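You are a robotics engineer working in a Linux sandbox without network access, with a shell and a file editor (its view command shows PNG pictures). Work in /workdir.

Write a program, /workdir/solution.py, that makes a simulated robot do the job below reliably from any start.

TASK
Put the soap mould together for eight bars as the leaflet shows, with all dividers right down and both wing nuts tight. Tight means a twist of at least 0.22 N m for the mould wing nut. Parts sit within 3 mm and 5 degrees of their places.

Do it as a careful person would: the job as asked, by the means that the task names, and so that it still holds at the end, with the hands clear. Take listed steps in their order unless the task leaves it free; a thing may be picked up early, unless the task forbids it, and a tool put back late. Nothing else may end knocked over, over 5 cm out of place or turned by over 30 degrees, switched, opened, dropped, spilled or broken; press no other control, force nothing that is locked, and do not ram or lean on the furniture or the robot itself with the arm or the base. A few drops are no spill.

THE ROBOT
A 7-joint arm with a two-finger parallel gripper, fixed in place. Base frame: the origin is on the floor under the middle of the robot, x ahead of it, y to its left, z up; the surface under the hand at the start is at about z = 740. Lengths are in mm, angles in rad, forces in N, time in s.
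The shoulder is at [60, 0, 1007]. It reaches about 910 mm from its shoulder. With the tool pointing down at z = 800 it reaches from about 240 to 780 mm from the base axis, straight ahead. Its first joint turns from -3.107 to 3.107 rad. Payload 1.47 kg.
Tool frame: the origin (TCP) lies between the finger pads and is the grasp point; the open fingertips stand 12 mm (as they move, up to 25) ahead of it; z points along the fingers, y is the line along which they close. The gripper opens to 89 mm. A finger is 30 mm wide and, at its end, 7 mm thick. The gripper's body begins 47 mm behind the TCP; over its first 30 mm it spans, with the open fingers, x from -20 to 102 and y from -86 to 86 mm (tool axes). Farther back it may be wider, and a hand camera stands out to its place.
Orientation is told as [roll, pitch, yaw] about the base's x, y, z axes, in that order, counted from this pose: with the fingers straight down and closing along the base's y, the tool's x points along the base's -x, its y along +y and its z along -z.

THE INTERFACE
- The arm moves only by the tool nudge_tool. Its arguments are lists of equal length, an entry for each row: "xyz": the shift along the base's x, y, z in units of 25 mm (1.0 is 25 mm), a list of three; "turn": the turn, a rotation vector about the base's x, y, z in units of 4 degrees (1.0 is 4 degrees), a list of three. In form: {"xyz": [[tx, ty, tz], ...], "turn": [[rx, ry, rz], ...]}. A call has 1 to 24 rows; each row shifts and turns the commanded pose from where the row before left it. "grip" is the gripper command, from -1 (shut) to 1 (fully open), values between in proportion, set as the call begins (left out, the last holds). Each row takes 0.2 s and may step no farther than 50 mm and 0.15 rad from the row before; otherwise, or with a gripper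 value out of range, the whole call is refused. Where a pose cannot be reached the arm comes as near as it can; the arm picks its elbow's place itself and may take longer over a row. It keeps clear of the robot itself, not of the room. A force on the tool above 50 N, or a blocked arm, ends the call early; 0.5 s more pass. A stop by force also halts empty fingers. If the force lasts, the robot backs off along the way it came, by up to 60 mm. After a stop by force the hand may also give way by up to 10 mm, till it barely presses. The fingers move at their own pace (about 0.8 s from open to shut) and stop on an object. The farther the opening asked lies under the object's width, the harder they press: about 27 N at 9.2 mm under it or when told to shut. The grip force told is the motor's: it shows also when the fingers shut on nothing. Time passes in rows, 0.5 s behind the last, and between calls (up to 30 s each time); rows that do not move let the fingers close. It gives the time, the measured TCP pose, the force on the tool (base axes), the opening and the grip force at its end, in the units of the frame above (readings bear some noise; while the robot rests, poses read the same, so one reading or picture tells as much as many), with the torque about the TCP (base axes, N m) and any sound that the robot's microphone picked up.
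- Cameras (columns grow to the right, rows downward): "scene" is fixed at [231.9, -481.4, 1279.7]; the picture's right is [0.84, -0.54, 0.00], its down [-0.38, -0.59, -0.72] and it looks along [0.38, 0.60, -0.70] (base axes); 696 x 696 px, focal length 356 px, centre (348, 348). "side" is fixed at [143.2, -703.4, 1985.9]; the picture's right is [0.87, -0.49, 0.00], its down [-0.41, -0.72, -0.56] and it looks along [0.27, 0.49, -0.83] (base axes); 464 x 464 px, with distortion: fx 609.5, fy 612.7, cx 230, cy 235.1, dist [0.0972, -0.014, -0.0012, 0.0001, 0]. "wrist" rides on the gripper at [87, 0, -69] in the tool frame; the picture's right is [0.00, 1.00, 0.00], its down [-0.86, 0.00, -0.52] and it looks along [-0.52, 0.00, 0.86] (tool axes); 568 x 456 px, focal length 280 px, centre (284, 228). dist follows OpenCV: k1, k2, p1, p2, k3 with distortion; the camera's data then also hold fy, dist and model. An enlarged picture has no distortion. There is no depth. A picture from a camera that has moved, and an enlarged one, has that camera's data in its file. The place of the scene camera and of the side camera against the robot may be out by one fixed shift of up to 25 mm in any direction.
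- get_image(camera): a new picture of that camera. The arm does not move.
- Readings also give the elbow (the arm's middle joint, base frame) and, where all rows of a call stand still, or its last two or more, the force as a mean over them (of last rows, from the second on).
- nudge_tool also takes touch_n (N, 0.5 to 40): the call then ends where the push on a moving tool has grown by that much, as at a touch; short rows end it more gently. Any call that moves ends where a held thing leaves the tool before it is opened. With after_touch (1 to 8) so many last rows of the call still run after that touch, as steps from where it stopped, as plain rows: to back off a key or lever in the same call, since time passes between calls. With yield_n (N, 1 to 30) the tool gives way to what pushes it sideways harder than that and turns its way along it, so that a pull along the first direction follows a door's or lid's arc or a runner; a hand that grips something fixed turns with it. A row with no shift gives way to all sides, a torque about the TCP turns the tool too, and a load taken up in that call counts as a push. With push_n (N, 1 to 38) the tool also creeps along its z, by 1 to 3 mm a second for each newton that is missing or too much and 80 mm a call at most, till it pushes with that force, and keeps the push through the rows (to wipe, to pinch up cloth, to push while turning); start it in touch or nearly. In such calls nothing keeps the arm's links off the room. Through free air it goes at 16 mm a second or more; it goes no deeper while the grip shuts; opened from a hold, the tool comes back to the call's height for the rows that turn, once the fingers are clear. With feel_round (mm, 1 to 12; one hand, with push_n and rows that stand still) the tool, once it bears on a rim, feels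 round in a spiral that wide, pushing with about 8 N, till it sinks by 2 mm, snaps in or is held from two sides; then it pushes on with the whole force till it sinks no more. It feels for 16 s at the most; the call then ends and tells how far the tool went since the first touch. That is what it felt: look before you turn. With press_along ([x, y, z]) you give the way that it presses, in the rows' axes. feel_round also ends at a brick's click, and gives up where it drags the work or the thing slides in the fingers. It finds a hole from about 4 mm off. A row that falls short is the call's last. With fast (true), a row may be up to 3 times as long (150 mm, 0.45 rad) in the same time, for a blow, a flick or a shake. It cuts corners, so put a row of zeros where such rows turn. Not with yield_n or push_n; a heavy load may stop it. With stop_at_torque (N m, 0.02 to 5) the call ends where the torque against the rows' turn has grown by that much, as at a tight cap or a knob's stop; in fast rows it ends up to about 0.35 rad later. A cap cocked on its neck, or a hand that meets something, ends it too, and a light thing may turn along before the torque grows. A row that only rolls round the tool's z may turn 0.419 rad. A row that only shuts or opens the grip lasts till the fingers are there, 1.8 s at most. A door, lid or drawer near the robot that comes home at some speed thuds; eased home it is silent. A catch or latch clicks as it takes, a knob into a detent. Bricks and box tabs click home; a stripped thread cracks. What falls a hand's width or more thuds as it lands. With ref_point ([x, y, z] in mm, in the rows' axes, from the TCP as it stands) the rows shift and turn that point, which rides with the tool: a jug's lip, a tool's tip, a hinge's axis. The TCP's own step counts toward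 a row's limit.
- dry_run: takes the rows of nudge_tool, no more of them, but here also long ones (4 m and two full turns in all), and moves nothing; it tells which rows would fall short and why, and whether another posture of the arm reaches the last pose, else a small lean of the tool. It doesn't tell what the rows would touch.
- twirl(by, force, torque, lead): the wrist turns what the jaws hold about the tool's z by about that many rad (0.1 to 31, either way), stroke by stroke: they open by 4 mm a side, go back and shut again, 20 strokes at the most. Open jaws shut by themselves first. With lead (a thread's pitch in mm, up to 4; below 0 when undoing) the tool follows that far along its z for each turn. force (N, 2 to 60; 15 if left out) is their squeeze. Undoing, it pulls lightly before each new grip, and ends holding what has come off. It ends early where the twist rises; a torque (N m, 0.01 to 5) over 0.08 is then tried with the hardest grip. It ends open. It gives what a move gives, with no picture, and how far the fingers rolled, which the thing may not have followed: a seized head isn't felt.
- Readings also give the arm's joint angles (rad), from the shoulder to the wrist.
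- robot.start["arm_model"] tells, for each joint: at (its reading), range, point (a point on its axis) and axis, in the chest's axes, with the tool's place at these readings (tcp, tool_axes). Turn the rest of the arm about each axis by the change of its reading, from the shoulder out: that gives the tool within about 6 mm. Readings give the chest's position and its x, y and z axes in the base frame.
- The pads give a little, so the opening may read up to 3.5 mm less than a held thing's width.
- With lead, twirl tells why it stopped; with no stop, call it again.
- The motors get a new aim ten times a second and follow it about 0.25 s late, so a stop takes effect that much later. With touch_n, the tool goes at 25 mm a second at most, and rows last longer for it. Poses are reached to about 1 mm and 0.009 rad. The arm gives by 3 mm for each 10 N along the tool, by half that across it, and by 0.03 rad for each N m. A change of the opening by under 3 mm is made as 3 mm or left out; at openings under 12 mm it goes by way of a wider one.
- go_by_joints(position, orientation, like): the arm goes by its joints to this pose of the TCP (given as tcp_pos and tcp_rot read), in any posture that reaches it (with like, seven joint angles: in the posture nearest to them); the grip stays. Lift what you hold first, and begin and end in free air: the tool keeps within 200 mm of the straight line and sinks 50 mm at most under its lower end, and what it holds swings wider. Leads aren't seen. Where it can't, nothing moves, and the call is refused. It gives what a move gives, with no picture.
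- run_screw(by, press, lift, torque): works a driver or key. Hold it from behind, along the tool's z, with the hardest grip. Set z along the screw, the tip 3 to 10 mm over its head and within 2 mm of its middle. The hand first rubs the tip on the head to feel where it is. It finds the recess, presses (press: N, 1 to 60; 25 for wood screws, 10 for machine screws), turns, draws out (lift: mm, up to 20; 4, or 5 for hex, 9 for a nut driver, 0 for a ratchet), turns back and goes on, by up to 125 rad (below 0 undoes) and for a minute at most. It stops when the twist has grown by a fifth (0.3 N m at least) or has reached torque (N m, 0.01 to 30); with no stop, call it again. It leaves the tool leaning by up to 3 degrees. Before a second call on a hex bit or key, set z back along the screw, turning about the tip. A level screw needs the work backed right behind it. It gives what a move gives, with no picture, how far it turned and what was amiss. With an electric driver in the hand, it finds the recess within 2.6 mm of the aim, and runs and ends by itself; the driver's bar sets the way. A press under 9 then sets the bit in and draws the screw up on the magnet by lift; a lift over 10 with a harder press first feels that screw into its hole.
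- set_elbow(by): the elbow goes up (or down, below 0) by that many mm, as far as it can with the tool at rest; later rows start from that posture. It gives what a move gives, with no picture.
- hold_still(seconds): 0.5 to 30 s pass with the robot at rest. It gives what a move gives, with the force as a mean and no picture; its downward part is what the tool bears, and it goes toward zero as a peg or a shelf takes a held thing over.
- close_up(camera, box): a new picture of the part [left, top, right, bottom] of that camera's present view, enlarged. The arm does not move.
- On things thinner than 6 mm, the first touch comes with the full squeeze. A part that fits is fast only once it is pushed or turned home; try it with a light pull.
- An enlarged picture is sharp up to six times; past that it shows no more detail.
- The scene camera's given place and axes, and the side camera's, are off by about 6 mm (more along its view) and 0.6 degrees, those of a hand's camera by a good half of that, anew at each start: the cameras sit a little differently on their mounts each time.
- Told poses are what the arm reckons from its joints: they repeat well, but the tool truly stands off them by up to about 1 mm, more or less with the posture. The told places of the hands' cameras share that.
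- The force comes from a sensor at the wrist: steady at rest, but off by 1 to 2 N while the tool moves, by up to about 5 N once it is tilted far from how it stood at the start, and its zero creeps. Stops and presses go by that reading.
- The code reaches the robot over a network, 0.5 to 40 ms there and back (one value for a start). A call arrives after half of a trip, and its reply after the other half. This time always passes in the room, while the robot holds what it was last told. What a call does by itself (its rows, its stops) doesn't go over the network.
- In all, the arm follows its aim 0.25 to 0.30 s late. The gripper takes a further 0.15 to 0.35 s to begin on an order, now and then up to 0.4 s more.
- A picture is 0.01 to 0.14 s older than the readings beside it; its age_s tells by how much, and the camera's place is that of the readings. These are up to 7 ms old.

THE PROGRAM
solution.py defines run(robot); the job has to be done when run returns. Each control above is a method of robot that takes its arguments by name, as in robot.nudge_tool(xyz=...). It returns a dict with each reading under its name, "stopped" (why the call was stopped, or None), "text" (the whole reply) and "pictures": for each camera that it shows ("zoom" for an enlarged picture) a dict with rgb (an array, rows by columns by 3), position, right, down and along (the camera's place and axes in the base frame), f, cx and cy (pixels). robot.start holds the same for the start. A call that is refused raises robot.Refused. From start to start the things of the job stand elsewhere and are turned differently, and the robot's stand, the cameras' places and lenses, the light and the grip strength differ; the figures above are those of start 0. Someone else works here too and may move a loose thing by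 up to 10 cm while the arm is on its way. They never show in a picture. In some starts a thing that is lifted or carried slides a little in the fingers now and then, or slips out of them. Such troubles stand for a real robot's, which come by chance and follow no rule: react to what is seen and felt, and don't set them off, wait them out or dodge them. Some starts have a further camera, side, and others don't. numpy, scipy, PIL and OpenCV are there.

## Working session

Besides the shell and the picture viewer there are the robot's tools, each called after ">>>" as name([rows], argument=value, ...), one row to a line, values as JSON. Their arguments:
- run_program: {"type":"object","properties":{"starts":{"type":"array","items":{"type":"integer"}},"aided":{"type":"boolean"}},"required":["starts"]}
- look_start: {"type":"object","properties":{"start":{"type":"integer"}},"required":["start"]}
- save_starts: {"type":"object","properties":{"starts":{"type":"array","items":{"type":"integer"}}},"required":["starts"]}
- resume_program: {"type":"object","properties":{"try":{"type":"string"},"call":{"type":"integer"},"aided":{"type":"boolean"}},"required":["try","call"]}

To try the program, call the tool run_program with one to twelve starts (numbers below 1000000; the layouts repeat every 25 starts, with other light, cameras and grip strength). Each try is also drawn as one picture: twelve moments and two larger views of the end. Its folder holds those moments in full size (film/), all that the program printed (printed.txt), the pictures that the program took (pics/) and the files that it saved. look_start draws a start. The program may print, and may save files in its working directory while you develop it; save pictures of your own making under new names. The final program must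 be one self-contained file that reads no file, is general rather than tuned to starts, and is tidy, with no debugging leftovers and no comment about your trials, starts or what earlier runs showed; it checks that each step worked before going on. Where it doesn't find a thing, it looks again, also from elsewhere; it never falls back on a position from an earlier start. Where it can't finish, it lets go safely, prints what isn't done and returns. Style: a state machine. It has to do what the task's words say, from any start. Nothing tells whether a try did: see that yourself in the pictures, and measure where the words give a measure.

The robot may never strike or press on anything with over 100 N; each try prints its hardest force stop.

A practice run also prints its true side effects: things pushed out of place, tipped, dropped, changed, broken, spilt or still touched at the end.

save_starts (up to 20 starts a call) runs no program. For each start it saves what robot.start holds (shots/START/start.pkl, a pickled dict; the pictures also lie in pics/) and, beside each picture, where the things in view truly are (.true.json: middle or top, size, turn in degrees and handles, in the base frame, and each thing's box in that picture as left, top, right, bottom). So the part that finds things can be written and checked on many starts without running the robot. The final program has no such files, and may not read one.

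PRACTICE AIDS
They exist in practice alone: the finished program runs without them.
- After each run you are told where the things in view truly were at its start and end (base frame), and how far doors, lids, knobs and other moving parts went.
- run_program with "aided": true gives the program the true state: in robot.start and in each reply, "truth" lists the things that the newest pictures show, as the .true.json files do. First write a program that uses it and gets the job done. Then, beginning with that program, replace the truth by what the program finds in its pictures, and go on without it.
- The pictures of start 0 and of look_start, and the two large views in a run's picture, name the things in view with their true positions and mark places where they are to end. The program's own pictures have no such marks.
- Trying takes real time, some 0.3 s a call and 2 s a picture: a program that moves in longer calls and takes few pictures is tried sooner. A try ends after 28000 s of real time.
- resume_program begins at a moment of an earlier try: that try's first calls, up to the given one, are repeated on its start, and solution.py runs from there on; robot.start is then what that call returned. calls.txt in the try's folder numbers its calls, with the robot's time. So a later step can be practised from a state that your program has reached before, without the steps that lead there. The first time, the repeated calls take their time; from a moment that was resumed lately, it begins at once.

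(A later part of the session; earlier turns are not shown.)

```bash
cd /workdir; ls runs | tail -12; wc -l src/*.py; cat mk; cat lg; W=170 ./lg runs/051_start166 | tail -120
```

```text
046_start137
047_start137
048_start137
049_start137
050_start138
050_start162
051_start137
051_start163
051_start164
051_start165
051_start166
051_start167
   101 src/a_geometry.py
   146 src/b_shapes.py
   284 src/c_fit.py
   185 src/d_find.py
    87 src/d_nut.py
   275 src/e_arm.py
   409 src/f_plan.py
    85 src/f_plan_nut.py
   330 src/g_bench.py
   770 src/h_job.py
  2672 total
#!/bin/sh
cd /workdir; cat src/[a-y]_*.py dev/hooks.py "$@" > solution.py; python3 -m py_compile solution.py
#!/bin/sh
# lg RUN [from-pattern] : compact log
sed -e 's/stopped in row \([0-9]*\): the force on the tool changed.*/TOUCH\1/' -e "s/{'touch_n': /{t/" -e 's/  */ /g' -e 's/\[ /[/g' -e 's/ \]/]/g' -e 's/-0\. /0 /g' -e 's/ 0\. / 0 /g' $1/log.txt | cut -c1-${W:-260}
 #1804 n3 p 486.5 15.8 861.0 F 0.6 -0.5 -0.5 M 0.09 0.06 -0.02 o4.1 e -0.1 0.3 0.1
 #1805 n1 p 487.4 16.9 861.0 F 0.5 -0.4 -0.2 M 0.08 0.04 -0.02 o4.1 e 0.0 0.2 0.1
 #1806 n10 touch=2.5 stop_=0.14 p 488.3 15.4 860.3 F 0.4 -0.2 0.2 M 0.03 0.02 -0.01 o4.1 TORQ10: e 0.0 0.0 0.0
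 #1807 n2 p 487.3 17.3 860.7 F 0.4 -0.2 -0.3 M 0.05 0.03 -0.02 o4.1 e -0.1 0.6 -0.2
 #1808 n1 p 486.9 16.4 860.7 F 0.4 -0.2 -0.3 M 0.05 0.03 -0.01 o4.1 e -0.1 0.3 -0.2
 #1809 n10 touch=2.5 stop_=0.14 p 488.6 14.9 860.4 F 0.5 -0.1 0.5 M 0.01 0.02 -0.01 o4.1 TORQ10: e 0.0 0.0 0.0
 #1810 n3 p 487.5 15.6 861.1 F 0.4 -0.4 -0.3 M 0.07 0.02 -0.01 o4.1 e 0.5 -0.5 0.2
 #1811 n1 p 486.6 14.5 860.8 F 0.2 -0.5 -0.2 M 0.09 0.01 -0.01 o4.1 e 0.3 -0.5 -0.1
 #1812 n10 touch=2.5 stop_=0.14 p 488.1 14.2 860.1 F 0.2 -0.2 0.7 M 0.02 -0.02 -0.01 o4.1 TOUCH8: e 0.7 -0.0 0.4
 #1813 n2 p 486.3 15.2 861.7 F 0.5 -0.3 0.0 M 0.06 0.05 -0.02 o4.1 e 0.0 0.2 0.8
 #1814 n2 p 488.3 17.6 861.1 F 0.3 -0.1 -0.1 M 0.03 0.02 -0.01 o4.1 e 0.6 0.4 0.2
 #1815 n10 touch=2.5 stop_=0.14 p 489.9 16.5 860.7 F 0.5 -0.3 0.4 M 0.02 -0.03 -0.01 o4.1 TORQ10: e 0.0 0.0 0.0
 #1816 n3 p 488.4 17.3 861.1 F 0.3 -0.3 -0.4 M 0.06 0.02 -0.01 o4.1 e 0.7 0.1 0.2
 #1817 n1 p 487.1 15.1 861.1 F 0.6 -0.3 -0.4 M 0.05 0.06 -0.02 o4.1 e 0.3 -0.7 0.2
 #1818 n10 touch=2.5 stop_=0.14 p 488.5 14.3 860.1 F 0.4 -0.1 0.4 M 0.00 0.02 -0.02 o4.1 TORQ9: e 0.0 0.0 0.0
 #1819 n3 p 487.3 16.4 861.3 F 0.6 -0.3 -0.4 M 0.07 0.05 -0.02 o4.1 e 0.5 0.6 0.4
 #1820 n1 p 487.4 16.2 861.1 F 0.6 -0.3 -0.5 M 0.06 0.06 -0.01 o4.1 e 0.2 -0.2 0.2
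 #1821 n10 touch=2.5 stop_=0.14 p 489.7 15.3 860.7 F 0.4 -0.2 0.6 M 0.02 0.00 -0.01 o4.1 TORQ10: e 0.0 0.0 0.0
 #1822 n3 p 486.9 16.6 861.1 F 0.4 -0.5 -0.1 M 0.10 0.04 -0.02 o4.1 e -0.3 0.2 0.2
 #1823 n2 p 485.8 15.0 861.0 F 0.5 -0.5 -0.4 M 0.09 0.05 -0.02 o4.1 e -0.1 0.5 0.1
 #1824 n10 touch=2.5 stop_=0.14 p 487.0 13.9 859.5 F 0.3 -0.5 0.5 M 0.06 -0.03 -0.01 o4.1 TORQ7: e 0.0 0.0 0.0
 #1825 n2 p 485.1 14.4 860.7 F 0.4 -0.3 -0.1 M 0.06 0.03 -0.02 o4.1 e -0.8 -0.1 -0.2
 #1826 n2 p 488.2 18.3 860.4 F 0.3 -0.5 -0.1 M 0.08 0.02 -0.01 o4.1 e 0.1 0.6 -0.5
 #1827 n10 touch=2.5 stop_=0.14 p 489.8 17.3 859.6 F 0.6 0.5 0.8 M 0.05 -0.09 0.06 o4.1 e 0.0 0.8 0.4
 #1828 n7 touch=3 p 492.6 15.3 858.2 F 0.8 1.1 -0.6 M 0.11 0.01 0.03 o4.1 e -0.3 0.9 -1.0
 best v[253] LS 69/77 e19 [541.30 -84.51 811.25 | 0.17 0.04 55.80] d[-1.05 -5.93 0.16 0 0 -0.02]
 #1830 n4 p 490.0 16.7 859.1 F 1.0 0.3 0.1 M 0.08 -0.01 0.04 o4.1 e 0.2 0.2 -0.1
 #1831 n3 p 488.1 17.7 860.9 F 0.3 -0.4 -0.2 M 0.08 0.01 -0.02 o4.1 e 0.0 0.0 0.0
!! Setback: the cross divider does not find its groove
== recover #1831
 #1832 h secon=0.5 p 488.0 18.0 860.7 F 0.6 -0.4 -0.2 M 0.07 0.06 -0.02 o4.1 
 #1833 n15 touch=8 p 487.7 18.1 920.6 F 0.5 -0.3 -0.2 M 0.06 0.04 -0.02 o4.1 e -0.4 0.4 -0.3
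== reset_grip #1833
!! Setback: the cross divider has to be gripped anew
 #1834 n14 p 324.5 154.8 1005.0 F 0.6 -0.5 -0.1 M 0.09 0.06 -0.01 o4.1 e -0.4 0.2 -0.2
 #1835 n6 p 324.3 154.6 889.3 F 0.4 -0.6 -0.2 M 0.09 0.03 -0.02 o4.1 e -0.6 -0.0 -0.4
 #1836 n24 touch=8 p 324.8 154.7 830.7 F 0.4 -0.3 -0.2 M 0.05 0.04 -0.01 o4.1 
 #1837 n19 touch=8 p 325.0 154.7 787.3 F 0.4 -0.5 0.9 M 0.06 0.07 -0.01 o4.1 TOUCH19: e 0.1 0.1 0.0
 #1838 n1 grip=-0.73 p 324.9 154.6 787.3 F 0.3 -0.4 0.1 M 0.07 0.01 -0.01 o11.9 e 0.0 -0.0 0.0
 #1839 n1 touch=6 p 325.0 154.8 786.0 F 0.5 -0.3 -0.1 M 0.05 0.04 -0.01 o11.9 e 0.1 0.2 -0.5
 #1840 n1 grip=-1.0 p 325.0 154.8 786.0 F 0.4 -0.3 0.0 M 0.06 0.04 -0.02 o4.1 e 0.1 0.2 -0.5
 #1841 n4 p 324.1 154.8 806.5 F 0.4 -0.3 -0.4 M 0.06 0.04 -0.01 o4.1 e -0.8 0.2 0.0
 best v[254] CD 51/54 e3 [26.47 0.01 -3.54 | -180.00 0.01 -179.98] d[-0.07 0.01 0.03 0 -0.01 -0.02]
== carry #1842
 #1843 n9 p 355.7 47.4 901.7 F 0.6 -0.1 0.3 M 0.02 0.06 -0.01 o4.1 e -0.4 0.1 -0.4
 fit v[255] CD* 54/54 e6 d[-1.12 -0.03 0.74 0 -0.49 0.02]
 #1845 n6 p 488.2 15.5 901.8 F 0.3 -0.1 -0.2 M 0.03 0.03 -0.01 o4.1 e -0.2 0.3 -0.3
 fit v[256] CD* 52/54 e6 d[0.03 -0.01 0.31 0 -0.22 -0.02]
 #1847 n1 p 488.0 15.6 889.3 F 0.1 -0.3 -0.3 M 0.05 0.00 -0.01 o4.1 e -0.4 0.4 -0.2
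 fit v[257] CD* 54/54 e6 d[0.04 -0.01 0.3 0 -0.21 -0.03]
 fit v[258] B 43/44 e40 d[-0.46 0.19 -0.44 -0.06 0.07 -0.09]
 fit v[258] B 43/44 e40 d[-0.03 -0.19 0.16 -0.02 -0.02 -0.03]; LS 147/150 e21 d[-0.29 0.34 0.03 0.01 0 -0.06]; LS 164/170 e33 d[0.09 0.07 -0.04 -0.04 0 -0.02]; SE 45/52 e
== touch_off #1849
 #1850 n6 touch=3 p 484.6 10.3 870.6 F 0.4 -0.1 -0.2 M 0.02 0.03 0.00 o4.1 e -0.4 0.1 -0.2
 #1851 n4 touch=3 p 484.6 10.4 860.9 F 0.4 -0.5 -0.2 M 0.09 0.04 -0.01 o4.1 e -0.4 0.2 -0.9
 #1852 n9 touch=6 p 485.3 10.6 857.1 F 0.8 -0.5 0.8 M 0.08 0.08 -0.02 o4.1 TOUCH9: e 0.3 0.4 0.0
 #1853 n2 p 485.1 10.1 857.1 F 0.9 0.6 4.1 M 0.20 0.15 -0.05 o4.1 e 0.1 -0.1 2.0
 #1854 n2 p 484.6 11.0 860.6 F 0.4 -0.1 -0.1 M 0.04 0.03 -0.02 o4.1 e -0.4 0.8 -0.0
 #1855 n2 p 488.1 15.3 860.5 F 0.7 -0.3 -0.2 M 0.06 0.07 -0.02 o4.1 e -0.0 0.5 -0.1
 fit v[259] B 42/43 e39 d[-0.1 0.06 0.05 0.04 0 0.02]
 fit v[259] B 42/43 e39 d[0.07 -0.04 0.03 0 0 0.]; LS 126/131 e18 d[-0.14 0.03 -0.02 0 0 0.02]; LS 148/150 e28 d[0.02 -0.01 0.01 0.01 0 0.01]; SE 16/16 e6 d[-0.03 0.07 -0
== enter #1856
 #1857 n1 p 486.0 16.4 859.0 F 0.4 -0.5 0.0 M 0.09 0.04 -0.01 o4.1 e -0.6 0.7 -0.7
 #1858 n10 touch=2.5 stop_=0.14 p 488.4 14.9 859.0 F 0.1 0.0 0.6 M 0.01 -0.04 -0.02 o4.1 TORQ10: e 0.0 0.0 0.0
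 #1859 n3 p 486.5 16.3 859.9 F 0.3 -0.4 -0.3 M 0.07 0.02 -0.01 o4.1 e -0.1 0.6 0.2
 #1860 n1 p 485.9 15.2 859.8 F 0.4 -0.3 -0.1 M 0.06 0.03 -0.02 o4.1 e -0.3 0.1 0.1
 #1861 n10 touch=2.5 stop_=0.14 p 487.7 14.3 859.1 F 0.3 -0.5 0.5 M 0.07 0.00 -0.02 o4.1 TORQ9: e 0.0 0.0 0.0
 #1862 n2 p 486.8 15.2 860.0 F 0.4 -0.6 -0.1 M 0.10 0.04 -0.02 o4.1 e 0.6 0.1 0.3
 #1863 n1 p 487.5 16.0 859.8 F 0.4 -0.2 -0.2 M 0.05 0.03 -0.02 o4.1 e 0.5 -0.3 0.1
 #1864 n10 touch=2.5 stop_=0.14 p 488.7 15.6 859.4 F 0.2 -0.2 0.6 M 0.03 -0.02 -0.02 o4.1 TORQ10: e 0.0 0.0 0.0
 #1865 n2 p 487.7 16.3 860.3 F 0.6 -0.3 -0.3 M 0.06 0.05 -0.01 o4.1 e 0.7 0.0 0.6
 #1866 n1 p 486.6 15.1 860.2 F 0.4 -0.3 -0.4 M 0.06 0.03 -0.01 o4.1 e 0.0 -0.6 0.5
 #1867 n10 touch=2.5 stop_=0.14 p 488.4 14.6 859.5 F 0.3 -0.5 0.4 M 0.05 -0.03 -0.01 o4.1 TORQ10: e 0.0 0.0 0.0
 #1868 n3 p 486.8 15.3 859.8 F 0.6 -0.5 -0.2 M 0.08 0.05 -0.01 o4.1 e 0.2 -0.4 0.1
 #1869 n1 p 486.3 14.2 859.6 F 0.4 -0.6 -0.2 M 0.10 0.04 -0.01 o4.1 e 0.4 -0.4 -0.1
 #1870 n10 touch=2.5 stop_=0.14 p 487.0 13.4 858.9 F 0.1 -0.2 0.2 M 0.04 -0.01 -0.02 o4.1 TORQ8: e 0.0 0.0 0.0
 #1871 n2 p 485.9 15.0 859.8 F 0.4 -0.3 -0.2 M 0.06 0.02 -0.02 o4.1 e 0.0 0.4 0.1
 #1872 n2 p 487.4 16.8 860.0 F 0.4 -0.5 -0.2 M 0.10 0.03 -0.02 o4.1 e 0.1 0.1 0.3
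 #1873 n10 touch=2.5 stop_=0.14 p 489.6 15.7 859.3 F 0.2 -0.2 0.4 M 0.03 -0.01 -0.02 o4.1 TORQ9: e 0.0 0.0 0.0
 #1874 n3 p 487.5 16.8 860.1 F 0.5 -0.5 -0.3 M 0.09 0.05 -0.01 o4.1 e 0.2 0.1 0.4
 #1875 n1 p 485.9 15.2 859.8 F 0.4 -0.4 -0.1 M 0.07 0.04 -0.01 o4.1 e -0.5 -0.1 0.1
 #1876 n10 touch=2.5 stop_=0.14 p 488.5 13.7 859.2 F 0.1 -0.3 0.6 M 0.03 -0.04 -0.02 o4.1 TORQ9: e 0.0 0.0 0.0
 #1877 n3 p 485.5 16.0 860.2 F 0.8 -0.4 0.1 M 0.08 0.07 -0.02 o4.1 e -0.9 0.7 0.5
 #1878 n1 p 486.7 16.4 859.9 F 0.3 -0.5 -0.2 M 0.08 0.02 -0.02 o4.1 e -0.1 0.4 0.2
 #1879 n10 touch=2.5 stop_=0.14 p 487.7 15.7 859.3 F 0.2 -0.5 0.2 M 0.07 -0.03 -0.01 o4.1 TORQ10: e 0.0 0.0 0.0
 #1880 n2 p 487.4 15.2 859.9 F 0.3 -0.5 -0.2 M 0.08 0.02 -0.01 o4.1 e 0.6 -0.8 0.2
 #1881 n2 p 486.0 13.4 859.6 F 0.3 -0.4 -0.1 M 0.07 0.02 -0.01 o4.1 e 0.5 -0.7 -0.1
 #1882 n10 touch=2.5 stop_=0.14 p 487.0 13.0 859.1 F 0.3 -0.2 0.8 M 0.03 0.00 -0.01 o4.1 TORQ9: e 0.0 0.0 0.0
 #1883 n2 p 485.9 14.0 859.7 F 0.5 -0.3 0.0 M 0.07 0.05 -0.02 o4.1 e 0.4 -0.1 -0.0
 #1884 n2 p 488.0 16.6 859.4 F 0.5 -0.3 -0.1 M 0.06 0.05 -0.02 o4.1 e 0.3 -0.6 -0.3
 #1885 n10 touch=2.5 stop_=0.14 p 489.6 15.7 859.3 F 0.5 -0.3 0.3 M 0.04 0.01 -0.01 o4.1 TORQ10: e 0.0 0.0 0.0
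 #1886 n3 p 487.7 17.2 860.2 F 0.5 -0.3 -0.2 M 0.06 0.04 -0.01 o4.1 e 0.0 -0.0 0.5
!! Setback: the cross divider does not find its groove
== give_up #1886
!! Not done: a cross divider, a cross divider, a cross divider, a clamp bar, a clamp bar, a wing nut, a wing nut
== lay_down #1886
 #1887 n8 p 351.1 71.7 878.0 F 0.6 -0.7 -0.3 M 0.11 0.04 -0.01 o4.1 e -0.1 0.2 0.4
 fit v[260] CD* 54/54 e6 d[-0.07 -0.03 0.29 0 -0.07 0.01]
 #1889 n8 p 273.4 210.5 877.4 F 0.6 -0.4 0.0 M 0.07 0.07 -0.02 o4.1 e -0.5 0.5 -0.2
 fit v[261] CD* 51/54 e3 d[0.03 0 0.02 0 -0.12 0.01]
 #1891 n8 p 323.6 390.6 877.1 F 0.2 -0.4 -0.3 M 0.07 0.00 -0.01 o4.1 e 0.1 0.1 -0.5
 fit v[262] CD* 54/54 e6 d[0.03 0.02 0.03 0 -0.18 0.01]
 #1893 n2 p 362.3 447.3 877.2 F 0.1 -0.5 -0.1 M 0.10 -0.03 -0.02 o4.1 e 0.4 -0.1 -0.4
 fit v[263] CD* 54/54 e6 d[0.03 0.02 -0.02 0 -0.27 0.]
 #1895 s by=100 p 361.9 446.5 877.1 F 0.1 -0.6 -0.2 M 0.09 -0.02 -0.01 o4.1 
 #1896 n4 p 361.6 448.7 817.8 F 0.4 -0.2 -0.3 M 0.04 0.03 -0.01 o4.1 e -0.3 1.3 0.8
 #1897 n1 p 362.7 447.5 816.7 F 0.6 -0.4 -0.3 M 0.06 0.06 -0.01 o4.1 e 0.8 0.1 -0.3
 #1898 n24 touch=3 p 362.8 447.8 786.1 F 0.3 -0.8 1.0 M 0.14 0.00 -0.01 o4.1 TOUCH18: e 0.9 0.4 0.0
 #1899 n1 p 362.0 447.1 786.3 F 0.4 -0.6 0.5 M 0.11 0.03 -0.01 o4.1 e 0.1 -0.3 0.2
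 #1900 n1 grip=-0.46 p 362.0 447.1 786.3 F 0.7 -0.2 0.2 M 0.04 0.07 -0.01 o24.1 e 0.1 -0.3 0.2
 #1901 n6 p 362.5 447.7 841.3 F 0.5 -0.6 0.2 M 0.11 0.03 -0.01 o24.1 e 0.6 0.3 0.2
 #1902 n1 p 362.5 447.6 841.0 F 0.4 -0.7 0.1 M 0.12 0.03 -0.01 o24.1 e 0.6 0.2 -0.3
 #1903 n1 grip=0.22 p 362.3 447.4 841.7 F 0.5 -0.4 0.2 M 0.07 0.04 -0.02 o53.9 e 0.4 0.0 0.4
 #1904 n6 p 362.1 447.8 896.3 F 0.8 -0.5 0.0 M 0.09 0.08 -0.02 o53.9 e 0.2 0.4 0.0
a long side [-0.56 -0.02 0.17 | 0.11 0.01 -0.11]
a long side [0.45 -0.00 -0.07 | 0.94 0.03 -0.04]
a short end [0.96 -0.07 -0.07 | -0.01 -0.01 -0.00]
a short end [-0.54 -0.35 -0.34 | 0.10 -0.02 0.05]
the long divider [-0.58 -1.00 0.30 | -0.14 -0.06 -0.06]
cpu 137.978834667 MB 340
```

```bash
cd /workdir; cat src/h_job.py
```

```text
# ---------------------------------------------------------------- the job

PATIENCE, SETBACK_EFFORT = 400, 5
LONGEST_HAUL = 36.0
RELEASE_HEIGHT = 16.0
CARRY_MARGIN = 22.0
ACROSS_TRIES = (0, 0.7, -0.7, 0, 1.3, -1.3, 0.4, -0.4, 1.9, -1.9)
HOLE_TRIES = [(0, 0)] + [(radius * math.cos(angle), radius * math.sin(angle))
                         for radius, count in ((1.1, 6), (2.1, 9)) for angle in np.arange(count) * 2 * math.pi / count]
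JAM_TRIES = ((0, 0), (0, 0), (0.8, 0), (-0.8, 0), (0, 0.7), (0, -0.7), (1.6, 0), (-1.6, 0))
OUTLINE_BIAS = 0.4  # a held nut's outline puts it this much too far from the camera's side
STROKE_END = 110 * DEG  # the hand's heading swings this far to either side as it turns a nut
TIGHT = 0.34


class Job(Bench):
    """A state machine: each state is a method that gives the next state, or None at the end."""

    def __init__(self, robot):
        super().__init__(robot)
        self.plan = self.offset = self.scene = None
        self.nut = self.seat = self.nut_grasp = self.axis = None
        self.hauls, self.mould_checked = 0, False
        self.misses, self.rests_used = [], []
        self.effort = 0

    def run(self):
        """Steps through the states; gives up where much effort has brought no further part into the mould."""
        state, most_placed = self.survey, 0
        while state:
            try:
                state = state()
            except Exception as trouble:  # whatever has gone wrong, the hand has to be freed
                self.count_setback(trouble)
                state = self.break_out if state == self.recover else self.recover
            self.effort += 1
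            if len(self.placed) > most_placed:
                self.effort, self.slides, self.rests_used, most_placed = 0, 0, [], len(self.placed)
            if state and self.effort > PATIENCE:
                state = self.give_up()

    def count_setback(self, reason):
        print("Setback:", reason)
        self.effort += SETBACK_EFFORT

    # -- getting to know the table

    def survey(self):
        arm = self.arm
        arm.grip(FULL_OPENING)
        arm.unwind(SURVEY_SPOTS[0][0] * DEG)
        views = self.scan_table()
        frame = self.find_base(views)
        if frame is None:
            raise Trouble("the base of the mould is not to be seen")
        self.base, middle = Body(BASE, frame), frame[:3, 3]
        turned = [self.view_from(pose(np.r_[middle[:2], 935], tool_axes(arm.bearing(middle) + turn)))
                  for turn in (math.pi / 2, -math.pi / 2)]
        if not self.calibrate(views + turned):
            self.base = None
            raise Trouble("the pictures of the base do not agree")
        self.find_parts(views)
        return self.choose

    def choose(self):
        """Picks the next step of the leaflet and the part for it."""
        empty = [seat for seat in self.seats if not seat.part]
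        if not empty:
            return self.finish
        shape, intruder = empty[0].shape, next((part for part in self.loose if self.lies_on_mould(part)), None)
        if intruder and intruder.shape is not shape:
            return self.shift_part(intruder)
        in_the_way = [seat for seat in self.seats[self.seats.index(empty[0]):] if seat.part and seat.shape is not shape]
        if in_the_way:
            return self.undo(in_the_way[-1])
        seats = [seat for seat in empty if seat.shape is shape]
        if shape in (SIDE, NUT) and len(seats) == 2 and self.hauls < 4 and self.haulage():
            return self.haul
        parts = [intruder] if intruder else [part for part in self.loose if part.shape is shape]
        if not parts:
            return self.search
        if shape is NUT:
            self.nut, self.seat = parts[0], seats[0]
            return self.study_nut
        self.plan = plan_seating(self.arm, self.base, parts, seats, self.things, self.misses)
        return self.approach if self.plan else self.shift_part(parts[0])

    def lies_on_mould(self, part):
        """Whether a loose board is in the way of the parts that are still to go in."""
        room = box(-STUD_X - 14, STUD_X + 14, -GROOVE_Y - 12, GROOVE_Y + 12, 2, 200)[None]
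        return part.shape is not NUT and separation(part.frame, part.shape.solids, self.base.pose, room) < 0

    def shift_part(self, part):
        """Sets about moving a part to a better place: in the fingers or, where they keep missing it, by sliding it."""
        seats = [seat for seat in self.seats if seat.shape is part.shape and not seat.part]
        self.plan = len(self.misses) < 2 and plan_shifting(self.arm, self.base, part, seats, self.things,
                                                           self.misses, self.rests_used)
        return self.approach if self.plan else self.make_room(part)

    def studs(self):
        """The tips of the studs, the one nearer to the shoulder first."""
        tips = apply(self.base.pose, [(x, 0, STUD_HEIGHT) for x in (-STUD_X, STUD_X)])
        return sorted(tips, key=lambda tip: norm(tip - self.arm.shoulder))

    def haulage(self):
        """The stud to draw and its shift that bring the far stud well within reach; None if needless or blocked."""
        near, far = self.studs()
        spare = self.arm.spare_reach(pose(far + 35 * EZ, tool_axes(0)))
        lengthwise, inwards = unit(near - far), unit((self.arm.shoulder - far) * (1, 1, 0))
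        stud, way = (near, lengthwise) if lengthwise @ inwards > 0.75 else (far, inwards)
        way = way * min(38 - spare, LONGEST_HAUL)
        room = clearance(self.trailed(stud, way), BASE.solids, self.others(self.base, *self.placed))
        return (stud, way) if spare < 22 and room > 3 else None

    def trailed(self, stud, way):
        """The pose of the base once it has trailed after this stud; it swivels about a point beyond its middle."""
        lever = 1.6 * (stud - self.base.pose[:3, 3]) * (1, 1, 0)
        turn = np.cross(unit(lever), unit(lever + way))
        return shift(*stud + way) @ spin(turn) @ shift(*-stud) @ self.base.pose

    def haul(self):
        """Draws the mould a little nearer by the tip of a stud, with the hand leaning as far as its reach asks."""
        arm, (stud, way) = self.arm, self.haulage()
        self.hauls += 1
        self.set_fingers(30)
        for pitch in np.arange(0, 46, 15) * DEG:
            axes = tool_axes(math.atan2(-way[1], -way[0]), pitch)
            tool = fingertips_on(stud - 7.5 * EZ - 20 * math.sin(pitch) * unit(way), axes)
            if arm.spare_reach(shift(z=25) @ tool) > 20:
                break
        self.go(shift(z=25) @ tool)
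        if arm.line(tool, step=3, touch_n=4):
            arm.grip(0)
            if arm.opening > 3:
                arm.line(shift(*way) @ tool, step=3, touch_n=25)
                self.base.pose = self.trailed(stud, (arm.tool - tool)[:3, 3] * (1, 1, 0))
        self.let_go(30)
        self.take_stock(self.scan_round(self.base.pose[:3, 3]))
        return self.choose

    def undo(self, seat):
        """Takes a part out again, because one that has to go in before it has come out of its seat."""
        if seat.shape is NUT:
            return self.give_up
        part = self.unseat(seat)
        self.plan = plan_shifting(self.arm, self.base, part, [seat], self.things)
        return self.approach if self.plan else self.give_up

    # -- boards

    def approach(self):
        """Brings the hand in front of the part and makes sure that it is still there."""
        part, grasp = self.plan.part, self.plan.grasp
        part.pose = expected = part.pose @ grasp.symmetry
        self.set_fingers(grasp.opening)
        self.go_to_take(part.pose @ grasp.closing @ shift(z=-STANDOFF))
        starts = [expected]
        if part.shape in (SIDE, END) and abs(expected[2, 2]) > 0.95:
            starts.append(expected @ turned_over(part.shape, EZ))
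        match = self.sight_loose([self.arm.look()], part, starts, (4, 2.5, 1.5, 0.8))
        if match.seen > 30 and not match.convincing:
            part.pose = expected
            return self.lose(part)
        distance, angle = gap(expected @ grasp.closing, part.pose @ grasp.closing)
        return self.take if distance < 8 and angle < 5 * DEG else self.choose

    def take(self):
        arm, part, grasp = self.arm, self.plan.part, self.plan.grasp
        target = part.pose @ grasp.closing
        self.misses.append(target)
        arm.line(target @ shift(z=-36), step=15)
        arrived = arm.line(target @ shift(z=1.5 * (grasp.depth < 4)), step=4, touch_n=5)
        if not arrived and gap(arm.tool, target)[0] > 2.5:
            raise Trouble("the fingers met something beside the " + part.shape.name)
        arm.grip(0)
        if abs(arm.opening - grasp.width) > 3.5:
            raise Trouble("the fingers have not closed on the " + part.shape.name)
        off = change_between(target, arm.tool) * (1, 0, 1, 0, 1, 0)
        part.pose, part.held, arm.holding = inv(nudged(grasp.holding, off)), True, True
        if not arm.line(shift(z=25) @ arm.aim, step=6, touch_n=15):
            raise Trouble("the %s is stuck" % part.shape.name)
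        self.misses.clear()
        if not self.plan.seat:
            return self.put_down
        askew = arm.opening > grasp.width + 1.6
        return self.reset_grip if askew else self.carry

    def home(self):
        """Where the held part is to end: between the grooves that take it, as they really stand."""
        seat = self.plan.seat
        goal, holders = seat.pose, {END: SIDE, CROSS_DIVIDER: SIDE, LONG_DIVIDER: END}.get(seat.shape)
        if holders:
            ends = [apply(inv(goal) @ holder.part.pose, (apply(inv(holder.pose), goal[:3, 3])[0], 2, 0))
                    for holder in self.seats if holder.shape is holders]
            left, right = sorted(ends, key=lambda end: end[0])
            goal = goal @ flat_pose(0, (left[1] + right[1]) / 2, 0, math.atan2(*(right - left)[1::-1]))
        return self.base.pose @ goal

    def poised(self, heights, along=0.0, across=(0.0, 0.0)):
        """The tool's pose that holds the part's two lower corners, the far one first, so high over the seat's mouth."""
        part = self.plan.part
        length, _, height = part.shape.size
        far = -math.copysign(1, inv(part.pose)[0, 3])
        turn = far * np.array([0, heights[1] - heights[0], across[0] - across[1]]) / length
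        offset = pose((far * along, np.mean(across), self.plan.seat.entry + np.mean(heights)), rot(turn))
        return self.home() @ shift(z=-height) @ offset @ shift(z=height) @ inv(part.pose)

    def carry(self):
        """Brings the part over its seat, clear of the studs, and checks both in pictures."""
        part = self.plan.part
        rise = STUD_HEIGHT + 10 - (0 if part.shape is SIDE else WALL_HEIGHT)
        self.go(self.poised((rise, rise)), CARRY_MARGIN)
        if part.shape.colour != "wood":
            along = inv(part.pose)[0, 3]
            belied = self.sight_load().belied
            part.pose = part.pose @ shift(inv(part.pose)[0, 3] - along)
            if belied and self.plan.regrips < 2 or self.has_slid():
                return self.reset_grip
        if self.mould_in_doubt():
            return self.find_mould
        return self.thread_bar if part.shape is BAR else self.touch_off

    def mould_in_doubt(self):
        """Looks at the mould; right after it has been looked at from all sides, one poor picture does not count."""
        checked, self.mould_checked = self.mould_checked, False
        return not self.mould_stands() and not checked

    def has_slid(self):
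        distance, angle = gap(inv(self.plan.part.pose), self.plan.grasp.holding)
        return distance > 8 or angle > 4 * DEG

    def reset_grip(self):
        """Stands a part that may have slid on the table to take it anew; a divider stays between the fingers."""
        arm, part, grasp = self.arm, self.plan.part, self.plan.grasp
        self.count_setback("the %s has to be gripped anew" % part.shape.name)
        self.plan.regrips += 1
        self.mistrust_hold()
        target = plan_standing(arm, part.shape, grasp, self.things)
        part.pose = inv(grasp.holding)
        self.go(shift(z=self.droop) @ target, CARRY_MARGIN)
        arm.line(shift(z=-3) @ target, step=2.5, touch_n=8)
        self.droop = 0.0
        if part.shape not in DIVIDERS:
            part.pose, part.held = target @ part.pose, False
            self.let_go(grasp.opening)
            return self.inspect
        arm.holding = False
        arm.grip(grasp.width + 8)
        arm.line(target, step=3, touch_n=6)
        arm.holding = True
        arm.grip(0)
        arm.line(shift(z=20) @ target, step=6)
        starts = [part.pose @ shift(along) for along in (0, -4, 4, -8, 8, -13, 13, -19, 19)]
        if self.eye.best_fit([arm.look()], part, starts, slack(3, 0.1, 0.3, 0.1, 0.15, 0.1), self.things,
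                             (3, 1.5, 0.8)).share > 0.8:
            along = shift(inv(part.pose)[0, 3] - grasp.holding[0, 3])
            self.plan.grasp = replace(grasp, closing=along @ grasp.closing, holding=along @ grasp.holding)
        part.pose = inv(self.plan.grasp.holding)
        return self.carry

    def touch_off(self):
        """Presses the board's lower edge down beside its groove, which levels it and tells its height."""
        arm, part, seat = self.arm, self.plan.part, self.plan.seat
        aside = (math.copysign(0.4 * part.shape.size[1] + 4, inv(seat.pose)[1, 3]),) * 2
        for _ in range(3):
            if not arm.line(self.poised((20, 20), 0, aside), self.poised((14, 14), 0, aside), step=4, touch_n=3):
                break
            arm.line(self.poised((5, 5), 0, aside), step=2.5, touch_n=3)
            arm.line(self.poised((-4, -4), 0, aside), step=1, touch_n=6)
            excess = arm.press() - self.poised((0, 0))[2, 3]
            level = pose(arm.tool[:3, 3], self.home()[:3, :3])
            tilt = rot_vector((inv(level) @ arm.tool @ part.pose)[:3, :3]) * EY
            part.pose = inv(arm.tool) @ shift(z=-excess) @ level @ spin(-tilt) @ inv(level) @ arm.tool @ part.pose
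            if self.has_slid():
                break
            arm.line(self.poised((3.5, 3.5), 0, aside), step=3)
            if abs(excess) < 2.5:
                arm.line(self.poised((3.5, 3.5)), step=3)
                self.sight_mould()
                return self.enter
        arm.line(shift(z=30) @ arm.aim, step=6)
        return self.reset_grip

    def dip(self, start, stop, onward, lean):
        """Swings a corner down from one pose to the next and moves it onward; tells whether it is in its groove.

        A corner that misses lands on the groove's edge, or it pushes a loose side outwards by more than `lean`.
        """
        arm = self.arm
        arm.line(start, step=2, turn=0.01)
        way = [blend(start, stop, share) for share in np.linspace(0.1, 1, 10)]
        if arm.follow(way, touch_n=2.5, stop_at_torque=0.14):
            arm.line(onward, step=0.6, touch_n=3)
< truncated lines 294-457 >
...cks the known things against the views; follows a mould that has moved and forgets parts that are gone."""
        base = self.base
        matches = self.sight_mould(views)
        whole = self.mould_match(matches)
        if whole.seen > 150 and whole.share < 0.55 and not matches[base].convincing:
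            frame = self.find_base(views)
            if frame is not None:
                base.pose = min((frame, frame @ HALF_TURN), key=lambda option: gap(option, base.pose)[1])
                matches = self.sight_mould(views)
        for seat in self.seats:
            if seat.part in self.unsecured and matches[seat.part].belied and matches[seat.part].seen > 100:
                seat.part = None
        for part in self.loose[:]:
            if not part.held and part.shape is not NUT:
                before = part.pose
                match = self.sight_loose(views, part, [before], (3, 1.5, 1))
                if match.belied:
                    self.loose.remove(part)
                elif not match.convincing or gap(before, part.pose)[0] < 3:
                    part.pose = before

    def lacking(self):
        """The shapes of the parts that are neither in the mould nor known to lie anywhere."""
        shapes = [seat.shape for seat in self.seats if not seat.part]
        for part in self.loose:
            shapes.remove(part.shape)
        return shapes

    def gather(self, views, area):
        """Takes stock and looks for every part that is lacking; one that turns up in its seat counts as placed."""
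        self.take_stock(views)
        for shape in self.lacking():
            part = self.find_stray(views, shape, area)
            if part:
                self.loose.append(part)
                for seat, turn in itertools.product(self.seats, symmetries(shape)):
                    distance, angle = gap(shift(z=-1) @ self.base.pose @ seat.pose, part.frame @ turn)
                    if seat.shape is shape is not NUT and not seat.part and distance < 3 and angle < 4 * DEG:
                        self.settle_in(part, seat, part.frame @ turn)

    def search(self):
        """Looks round the place of a setback and, if a part is still lacking, all over the table."""
        self.set_fingers(FULL_OPENING)
        place, self.scene = self.scene, None
        if place is not None:
            self.gather(self.scan_round(place), (place[:2] - 230, place[:2] + 230))
        for mirrored in (False, True):
            if self.lacking():
                self.gather(self.scan_table(mirrored), WORK_AREA)
        if self.lacking():
            self.count_setback("not to be found: " + ", ".join(shape.name for shape in self.lacking()))
            self.scene, self.effort = self.base.pose[:3, 3], self.effort + PATIENCE // 4
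        return self.choose

    def find_mould(self):
        """Looks at the mould from all sides; a part in the hand is set down if an earlier one has come out."""
        self.count_setback("the mould does not look as it did")
        load, place = self.load, self.base.pose[:3, 3]
        self.gather(self.scan_round(place, 1130), (place[:2] - 300, place[:2] + 300))
        if not load:
            return self.choose
        if next(seat for seat in self.seats if not seat.part).shape is load.shape:
            self.mould_checked = True
            return self.carry_nut if load.shape is NUT else self.carry
        return self.put_nut_down if load.shape is NUT else self.find_rest

    def find_rest(self):
        """Finds a way to leave the board that is in the hand."""
        if self.droop:
            return self.lay_down
        seats = [seat for seat in self.seats if seat.shape is self.load.shape and not seat.part]
        self.plan = plan_shifting(self.arm, self.base, self.load, seats, self.things, held=self.plan.grasp)
        return self.put_down if self.plan else self.lay_down

    def lay_down(self):
        """Lowers the load onto the most open spot of the table, however it is held, and lets it go there."""
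        arm, load = self.arm, self.load
        spot = free_spots(arm, self.things, 1)[0]
        tool = pose(spot, tool_axes(arm.bearing(spot)))
        self.go(shift(z=30 + self.droop) @ resting(tool @ load.pose, load.shape, TABLE_Z) @ inv(load.pose))
        arm.lower(60 + self.droop, 8 if self.droop else 3, step=2)
        self.scene = spot
        self.loose.remove(load)
        self.let_go(arm.opening + 20)
        return self.search

    def recover(self):
        """Frees the hand after a setback and picks the job up again."""
        arm, load = self.arm, self.load
        held, arm.holding = arm.holding, False
        arm.rest()
        if load and held and arm.opening > 1.2:
            arm.holding = True
            if arm.line(arm.eased(arm.polar(shift(z=60) @ arm.aim)), step=4, touch_n=8):
                if load.shape is NUT:
                    return self.put_nut_down
                return self.reset_grip if self.plan.seat else self.find_rest
            if load.shape is NUT and min(norm(apply(arm.tool, load.pose[:3, 3]) - tip) for tip in self.studs()) < 15:
                self.leave_on_thread()
        self.scene = arm.tool[:3, 3]
        if self.load:
            self.loose.remove(load)
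        self.let_go(WING_SPAN + 10 if self.axis is not None else arm.opening + 8)
        arm.ease_joints()
        if self.axis is not None:
            return self.rejoin_nut
        return self.search if self.base else self.survey

    def break_out(self):
        """Changes the arm's posture where the hand cannot be led out of the one that it is in."""
        arm = self.arm
        if not arm.unwind(arm.bearing(arm.tool[:3, 3])):
            arm.swing_over()
        return self.recover

    def give_up(self):
        """Sets down what the hand holds, takes the hand clear and tells what is not done."""
        print("Not done:", ", ".join(seat.name for seat in self.seats if not seat.part))
        try:
            if self.load:
                self.lay_down()
            self.let_go(WING_SPAN + 20)
        except Exception as trouble:
            print("The hand may not be clear:", trouble)

    def finish(self):
        """Takes the hand clear and has a last look."""
        self.go(self.overhead(self.base.pose[:3, 3], 1100))
        print("The mould is together." if self.mould_stands() else "The mould does not look as the leaflet shows it.")

    # -- the wing nuts

    def study_nut(self):
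        """Looks closely at how the nut rests, from above and from where the hand will take it."""
        arm, nut = self.arm, self.nut
        expected, level = nut.middle, Relief(self.others(nut)).under(nut.middle)
        self.set_fingers(50)
        self.go(self.overhead(expected, level + 200))
        views = [self.close_view(nut, 90)]
        share = self.outline(views).search(nut, level)
        if share > 0.3 and norm((nut.middle - expected)[:2]) > 20:
            return self.study_nut
        if share < 0.6:
            return self.lose(nut)
        grasp = len(self.misses) < 3 and plan_nut_grasp(arm, nut, self.things, self.misses)
        if grasp:
            self.go_to_take(shift(z=40) @ grasp.tool)
            views.append(self.close_view(nut))
            outline = self.outline(views)
            if outline.fit(nut, slack(3, 3, 3, 10, 10, 10), level) < 0.88 and outline.search(nut, level) < 0.7:
                return self.lose(nut)
            grasp = plan_nut_grasp(arm, nut, self.things, self.misses, grasp.tool)
        self.nut_grasp = grasp
        return self.take_nut if grasp else self.make_room(nut)

    def take_nut(self):
        """Takes the nut with the fingertips right down on what it lies on."""
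        arm, nut, grasp = self.arm, self.nut, self.nut_grasp
        self.misses.append(grasp.tool)
        arm.grip(grasp.opening)
        self.go(shift(z=24) @ grasp.tool, 3)
        if arm.lower(21, 5, step=3):
            raise Trouble("the fingers met something beside the wing nut")
        arm.settle(shift(z=2) @ grasp.tool, 0.4)
        if arm.lower(4.5, 3, step=0.5):
            nut.pose = shift(z=arm.tool[2, 3] - grasp.tool[2, 3]) @ nut.pose
            arm.line(shift(z=1.2) @ arm.aim)
        arm.grip(0)
        if abs(arm.opening - grasp.width + 0.5) > 2.5:
            raise Trouble("the fingers have not closed on the wing nut")
        nut.pose, nut.held, arm.holding = inv(arm.tool) @ nut.pose, True, True
        if not arm.line(shift(z=30) @ arm.aim, step=6, touch_n=15):
            raise Trouble("the wing nut is stuck")
        self.misses.clear()
        if grasp.for_screwing:
            nut.pose = shift(z=apply(nut.pose, NUT_PIECES[0])[:, 2].max()) @ spin(EX * math.pi)
            return self.carry_nut
        self.sight_nut(slack(2, 2, 2, 8, 8, 8))
        return self.put_nut_down

    def put_nut_down(self):
        arm, nut = self.arm, self.nut
        target = plan_nut_rest(arm, nut, self.things)
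        if target is None:
            return self.lay_down
        self.go(shift(z=14) @ target)
        self.sight_nut(slack(2, 2, 2, 8, 8, 8))
        if not arm.lower(apply(arm.aim @ nut.pose, np.concatenate(NUT_PIECES))[:, 2].min() - TABLE_Z - 4, 4, step=3):
            arm.lower(7, 3, step=0.6)
        nut.pose, nut.held, arm.holding = arm.tool @ nut.pose, False, False
        arm.grip(arm.opening + 14)
        arm.line(shift(z=50) @ arm.aim, step=10)
        return self.choose

    def sight_nut(self, freedom):
        """Fits the held nut to a picture; a poor fit leaves its pose as it was."""
        nut, before = self.nut, self.nut.pose
        if self.outline([self.close_view(nut)]).fit(nut, freedom) < 0.8:
            nut.pose = before

    def stud_hold(self, heading, height, offset=(0, 0)):
        """The tool's pose that holds the nut upright, this high over the tip of the stud."""
        top = apply(self.base.pose @ self.seat.pose, (*offset, self.seat.entry + height))
        axes = tool_axes(self.arm.bearing(top) + heading)
        return pose(top - axes @ self.nut.pose[:3, 3], axes)

    def carry_nut(self):
        """Sets the nut on the tip of its stud. A picture tells where it is between the pads, and touch how deep."""
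        arm, nut, heading = self.arm, self.nut, STROKE_END
        self.go(self.stud_hold(heading, 8))
        if self.mould_in_doubt():
            return self.find_mould
        self.sight_nut(slack(2, 0.1, 0.02, 0.3, 5, 3))
        nut.pose = shift(OUTLINE_BIAS) @ nut.pose
        if nut.pose[2, 2] > -math.cos(7 * DEG) or nut.pose[2, 3] > fingertip_reach(2 * HUB_RADIUS) + 6:
            raise Trouble("the wing nut is badly held")
        height = 8
        for offset in HOLE_TRIES:
            arm.line(self.stud_hold(heading, height, offset))
            arm.lower(height + 7, 3, step=0.8)
            excess = arm.tool[2, 3] - self.stud_hold(heading, 0)[2, 3]
            if excess < -2.6:
                return self.start_nut
            height = max(excess, 0) + 2
            arm.line(self.stud_hold(heading, height, offset))
            if excess > 1.5:
                nut.pose = shift(-excess, 0, excess) @ nut.pose
                return self.carry_nut
        raise Trouble("the wing nut does not find its stud")

    def twist(self, axis, angle, step=0.2, **options):
        """Turns the hand round the stud, clockwise from above for an angle above zero."""
        count = math.ceil(abs(angle) / step)
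        return self.arm.follow([shift(*axis) @ spin(-EZ * angle * (k + 1) / count) @ shift(*-axis) @ self.arm.aim
                                for k in range(count)], **options)

    def start_nut(self):
        """Turns the nut under a light push until the thread holds it against a light pull."""
        arm, nut = self.arm, self.nut
        for _ in range(3):
            axis = apply(arm.tool, nut.pose[:3, 3])
            self.twist(axis, arm.heading(arm.tool) + STROKE_END, push_n=4)
            arm.rest()
            arm.aim, level = arm.tool.copy(), arm.tool[2, 3]
            arm.line(shift(z=6) @ arm.aim, step=0.6, touch_n=6)
            if arm.tool[2, 3] < level + 1.2:
                self.leave_on_thread()
                return self.screw
            self.twist(axis, arm.heading(arm.tool) - STROKE_END)
            arm.lower(11, 3, step=0.8)
        raise Trouble("the wing nut does not take the thread")

    def leave_on_thread(self):
        arm, nut = self.arm, self.nut
        nut.pose, nut.held, arm.holding = arm.tool @ nut.pose, False, False
        self.axis = nut.pose[:3, 3].copy()

    def regrip(self):
        """Opens wide enough to pass the wings and takes the hub again, half a turn back or where no wing is."""
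        arm = self.arm
        level = apply(self.base.pose @ self.seat.pose, (0, 0, 2.5 + fingertip_reach(2 * HUB_RADIUS)))[2]
        for turn in (-180, 36, 36, 36, 36):
            arm.grip(WING_SPAN + 10)
            arm.line(pose(np.r_[self.axis[:2], level], tool_axes(arm.bearing(self.axis) + arm.heading(arm.tool))))
            self.twist(self.axis, turn * DEG, 0.35)
            arm.grip(0)
            if abs(arm.opening - 2 * HUB_RADIUS) < 4:
                return
            if arm.opening < HUB_RADIUS:
                self.axis = None
                self.loose.remove(self.nut)
                break
        raise Trouble("the fingers have not closed on the wing nut")

    def rejoin_nut(self):
        """Comes back over a nut that is on its thread."""
        self.go(pose(self.axis + (0, 0, 60), tool_axes(self.arm.bearing(self.axis) - STROKE_END)))
        self.sight_mould()
        self.axis = apply(self.base.pose, self.seat.pose[:3, 3])
        return self.screw

    def screw(self):
        """Runs the nut down by half turns until the twist grows."""
        arm = self.arm
        for _ in range(24):
            if arm.heading(arm.tool) < 20 * DEG - STROKE_END:
                self.regrip()
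            before = arm.force
            if not self.twist(self.axis, arm.heading(arm.tool) + STROKE_END, stop_at_torque=0.12):
                return self.tighten
            self.axis[:2] += np.clip(0.06 * (arm.force - before)[:2], -0.4, 0.4)
        raise Trouble("the wing nut does not come down")

    def tighten(self):
        """Turns on in small steps until the twist that is read at rest is well over the one asked for."""
        arm, twists = self.arm, [0.0] * 3
        for _ in range(45):
            if arm.heading(arm.tool) < -STROKE_END - 5 * DEG:
                self.regrip()
            self.twist(self.axis, 3 * DEG)
            twists.append(arm.torque[2])
            if np.mean(twists[-4:]) > TIGHT:
                break
        else:
            self.count_setback("the wing nut is not down yet")
            return self.screw
        self.settle_in(self.nut, self.seat, flat_pose(*apply(self.base.pose, self.seat.pose[:3, 3]), yaw_of(arm.tool)))
        self.axis = None
        self.let_go(WING_SPAN + 10)
        return self.choose


def run(robot):
    Job(robot).run()
```

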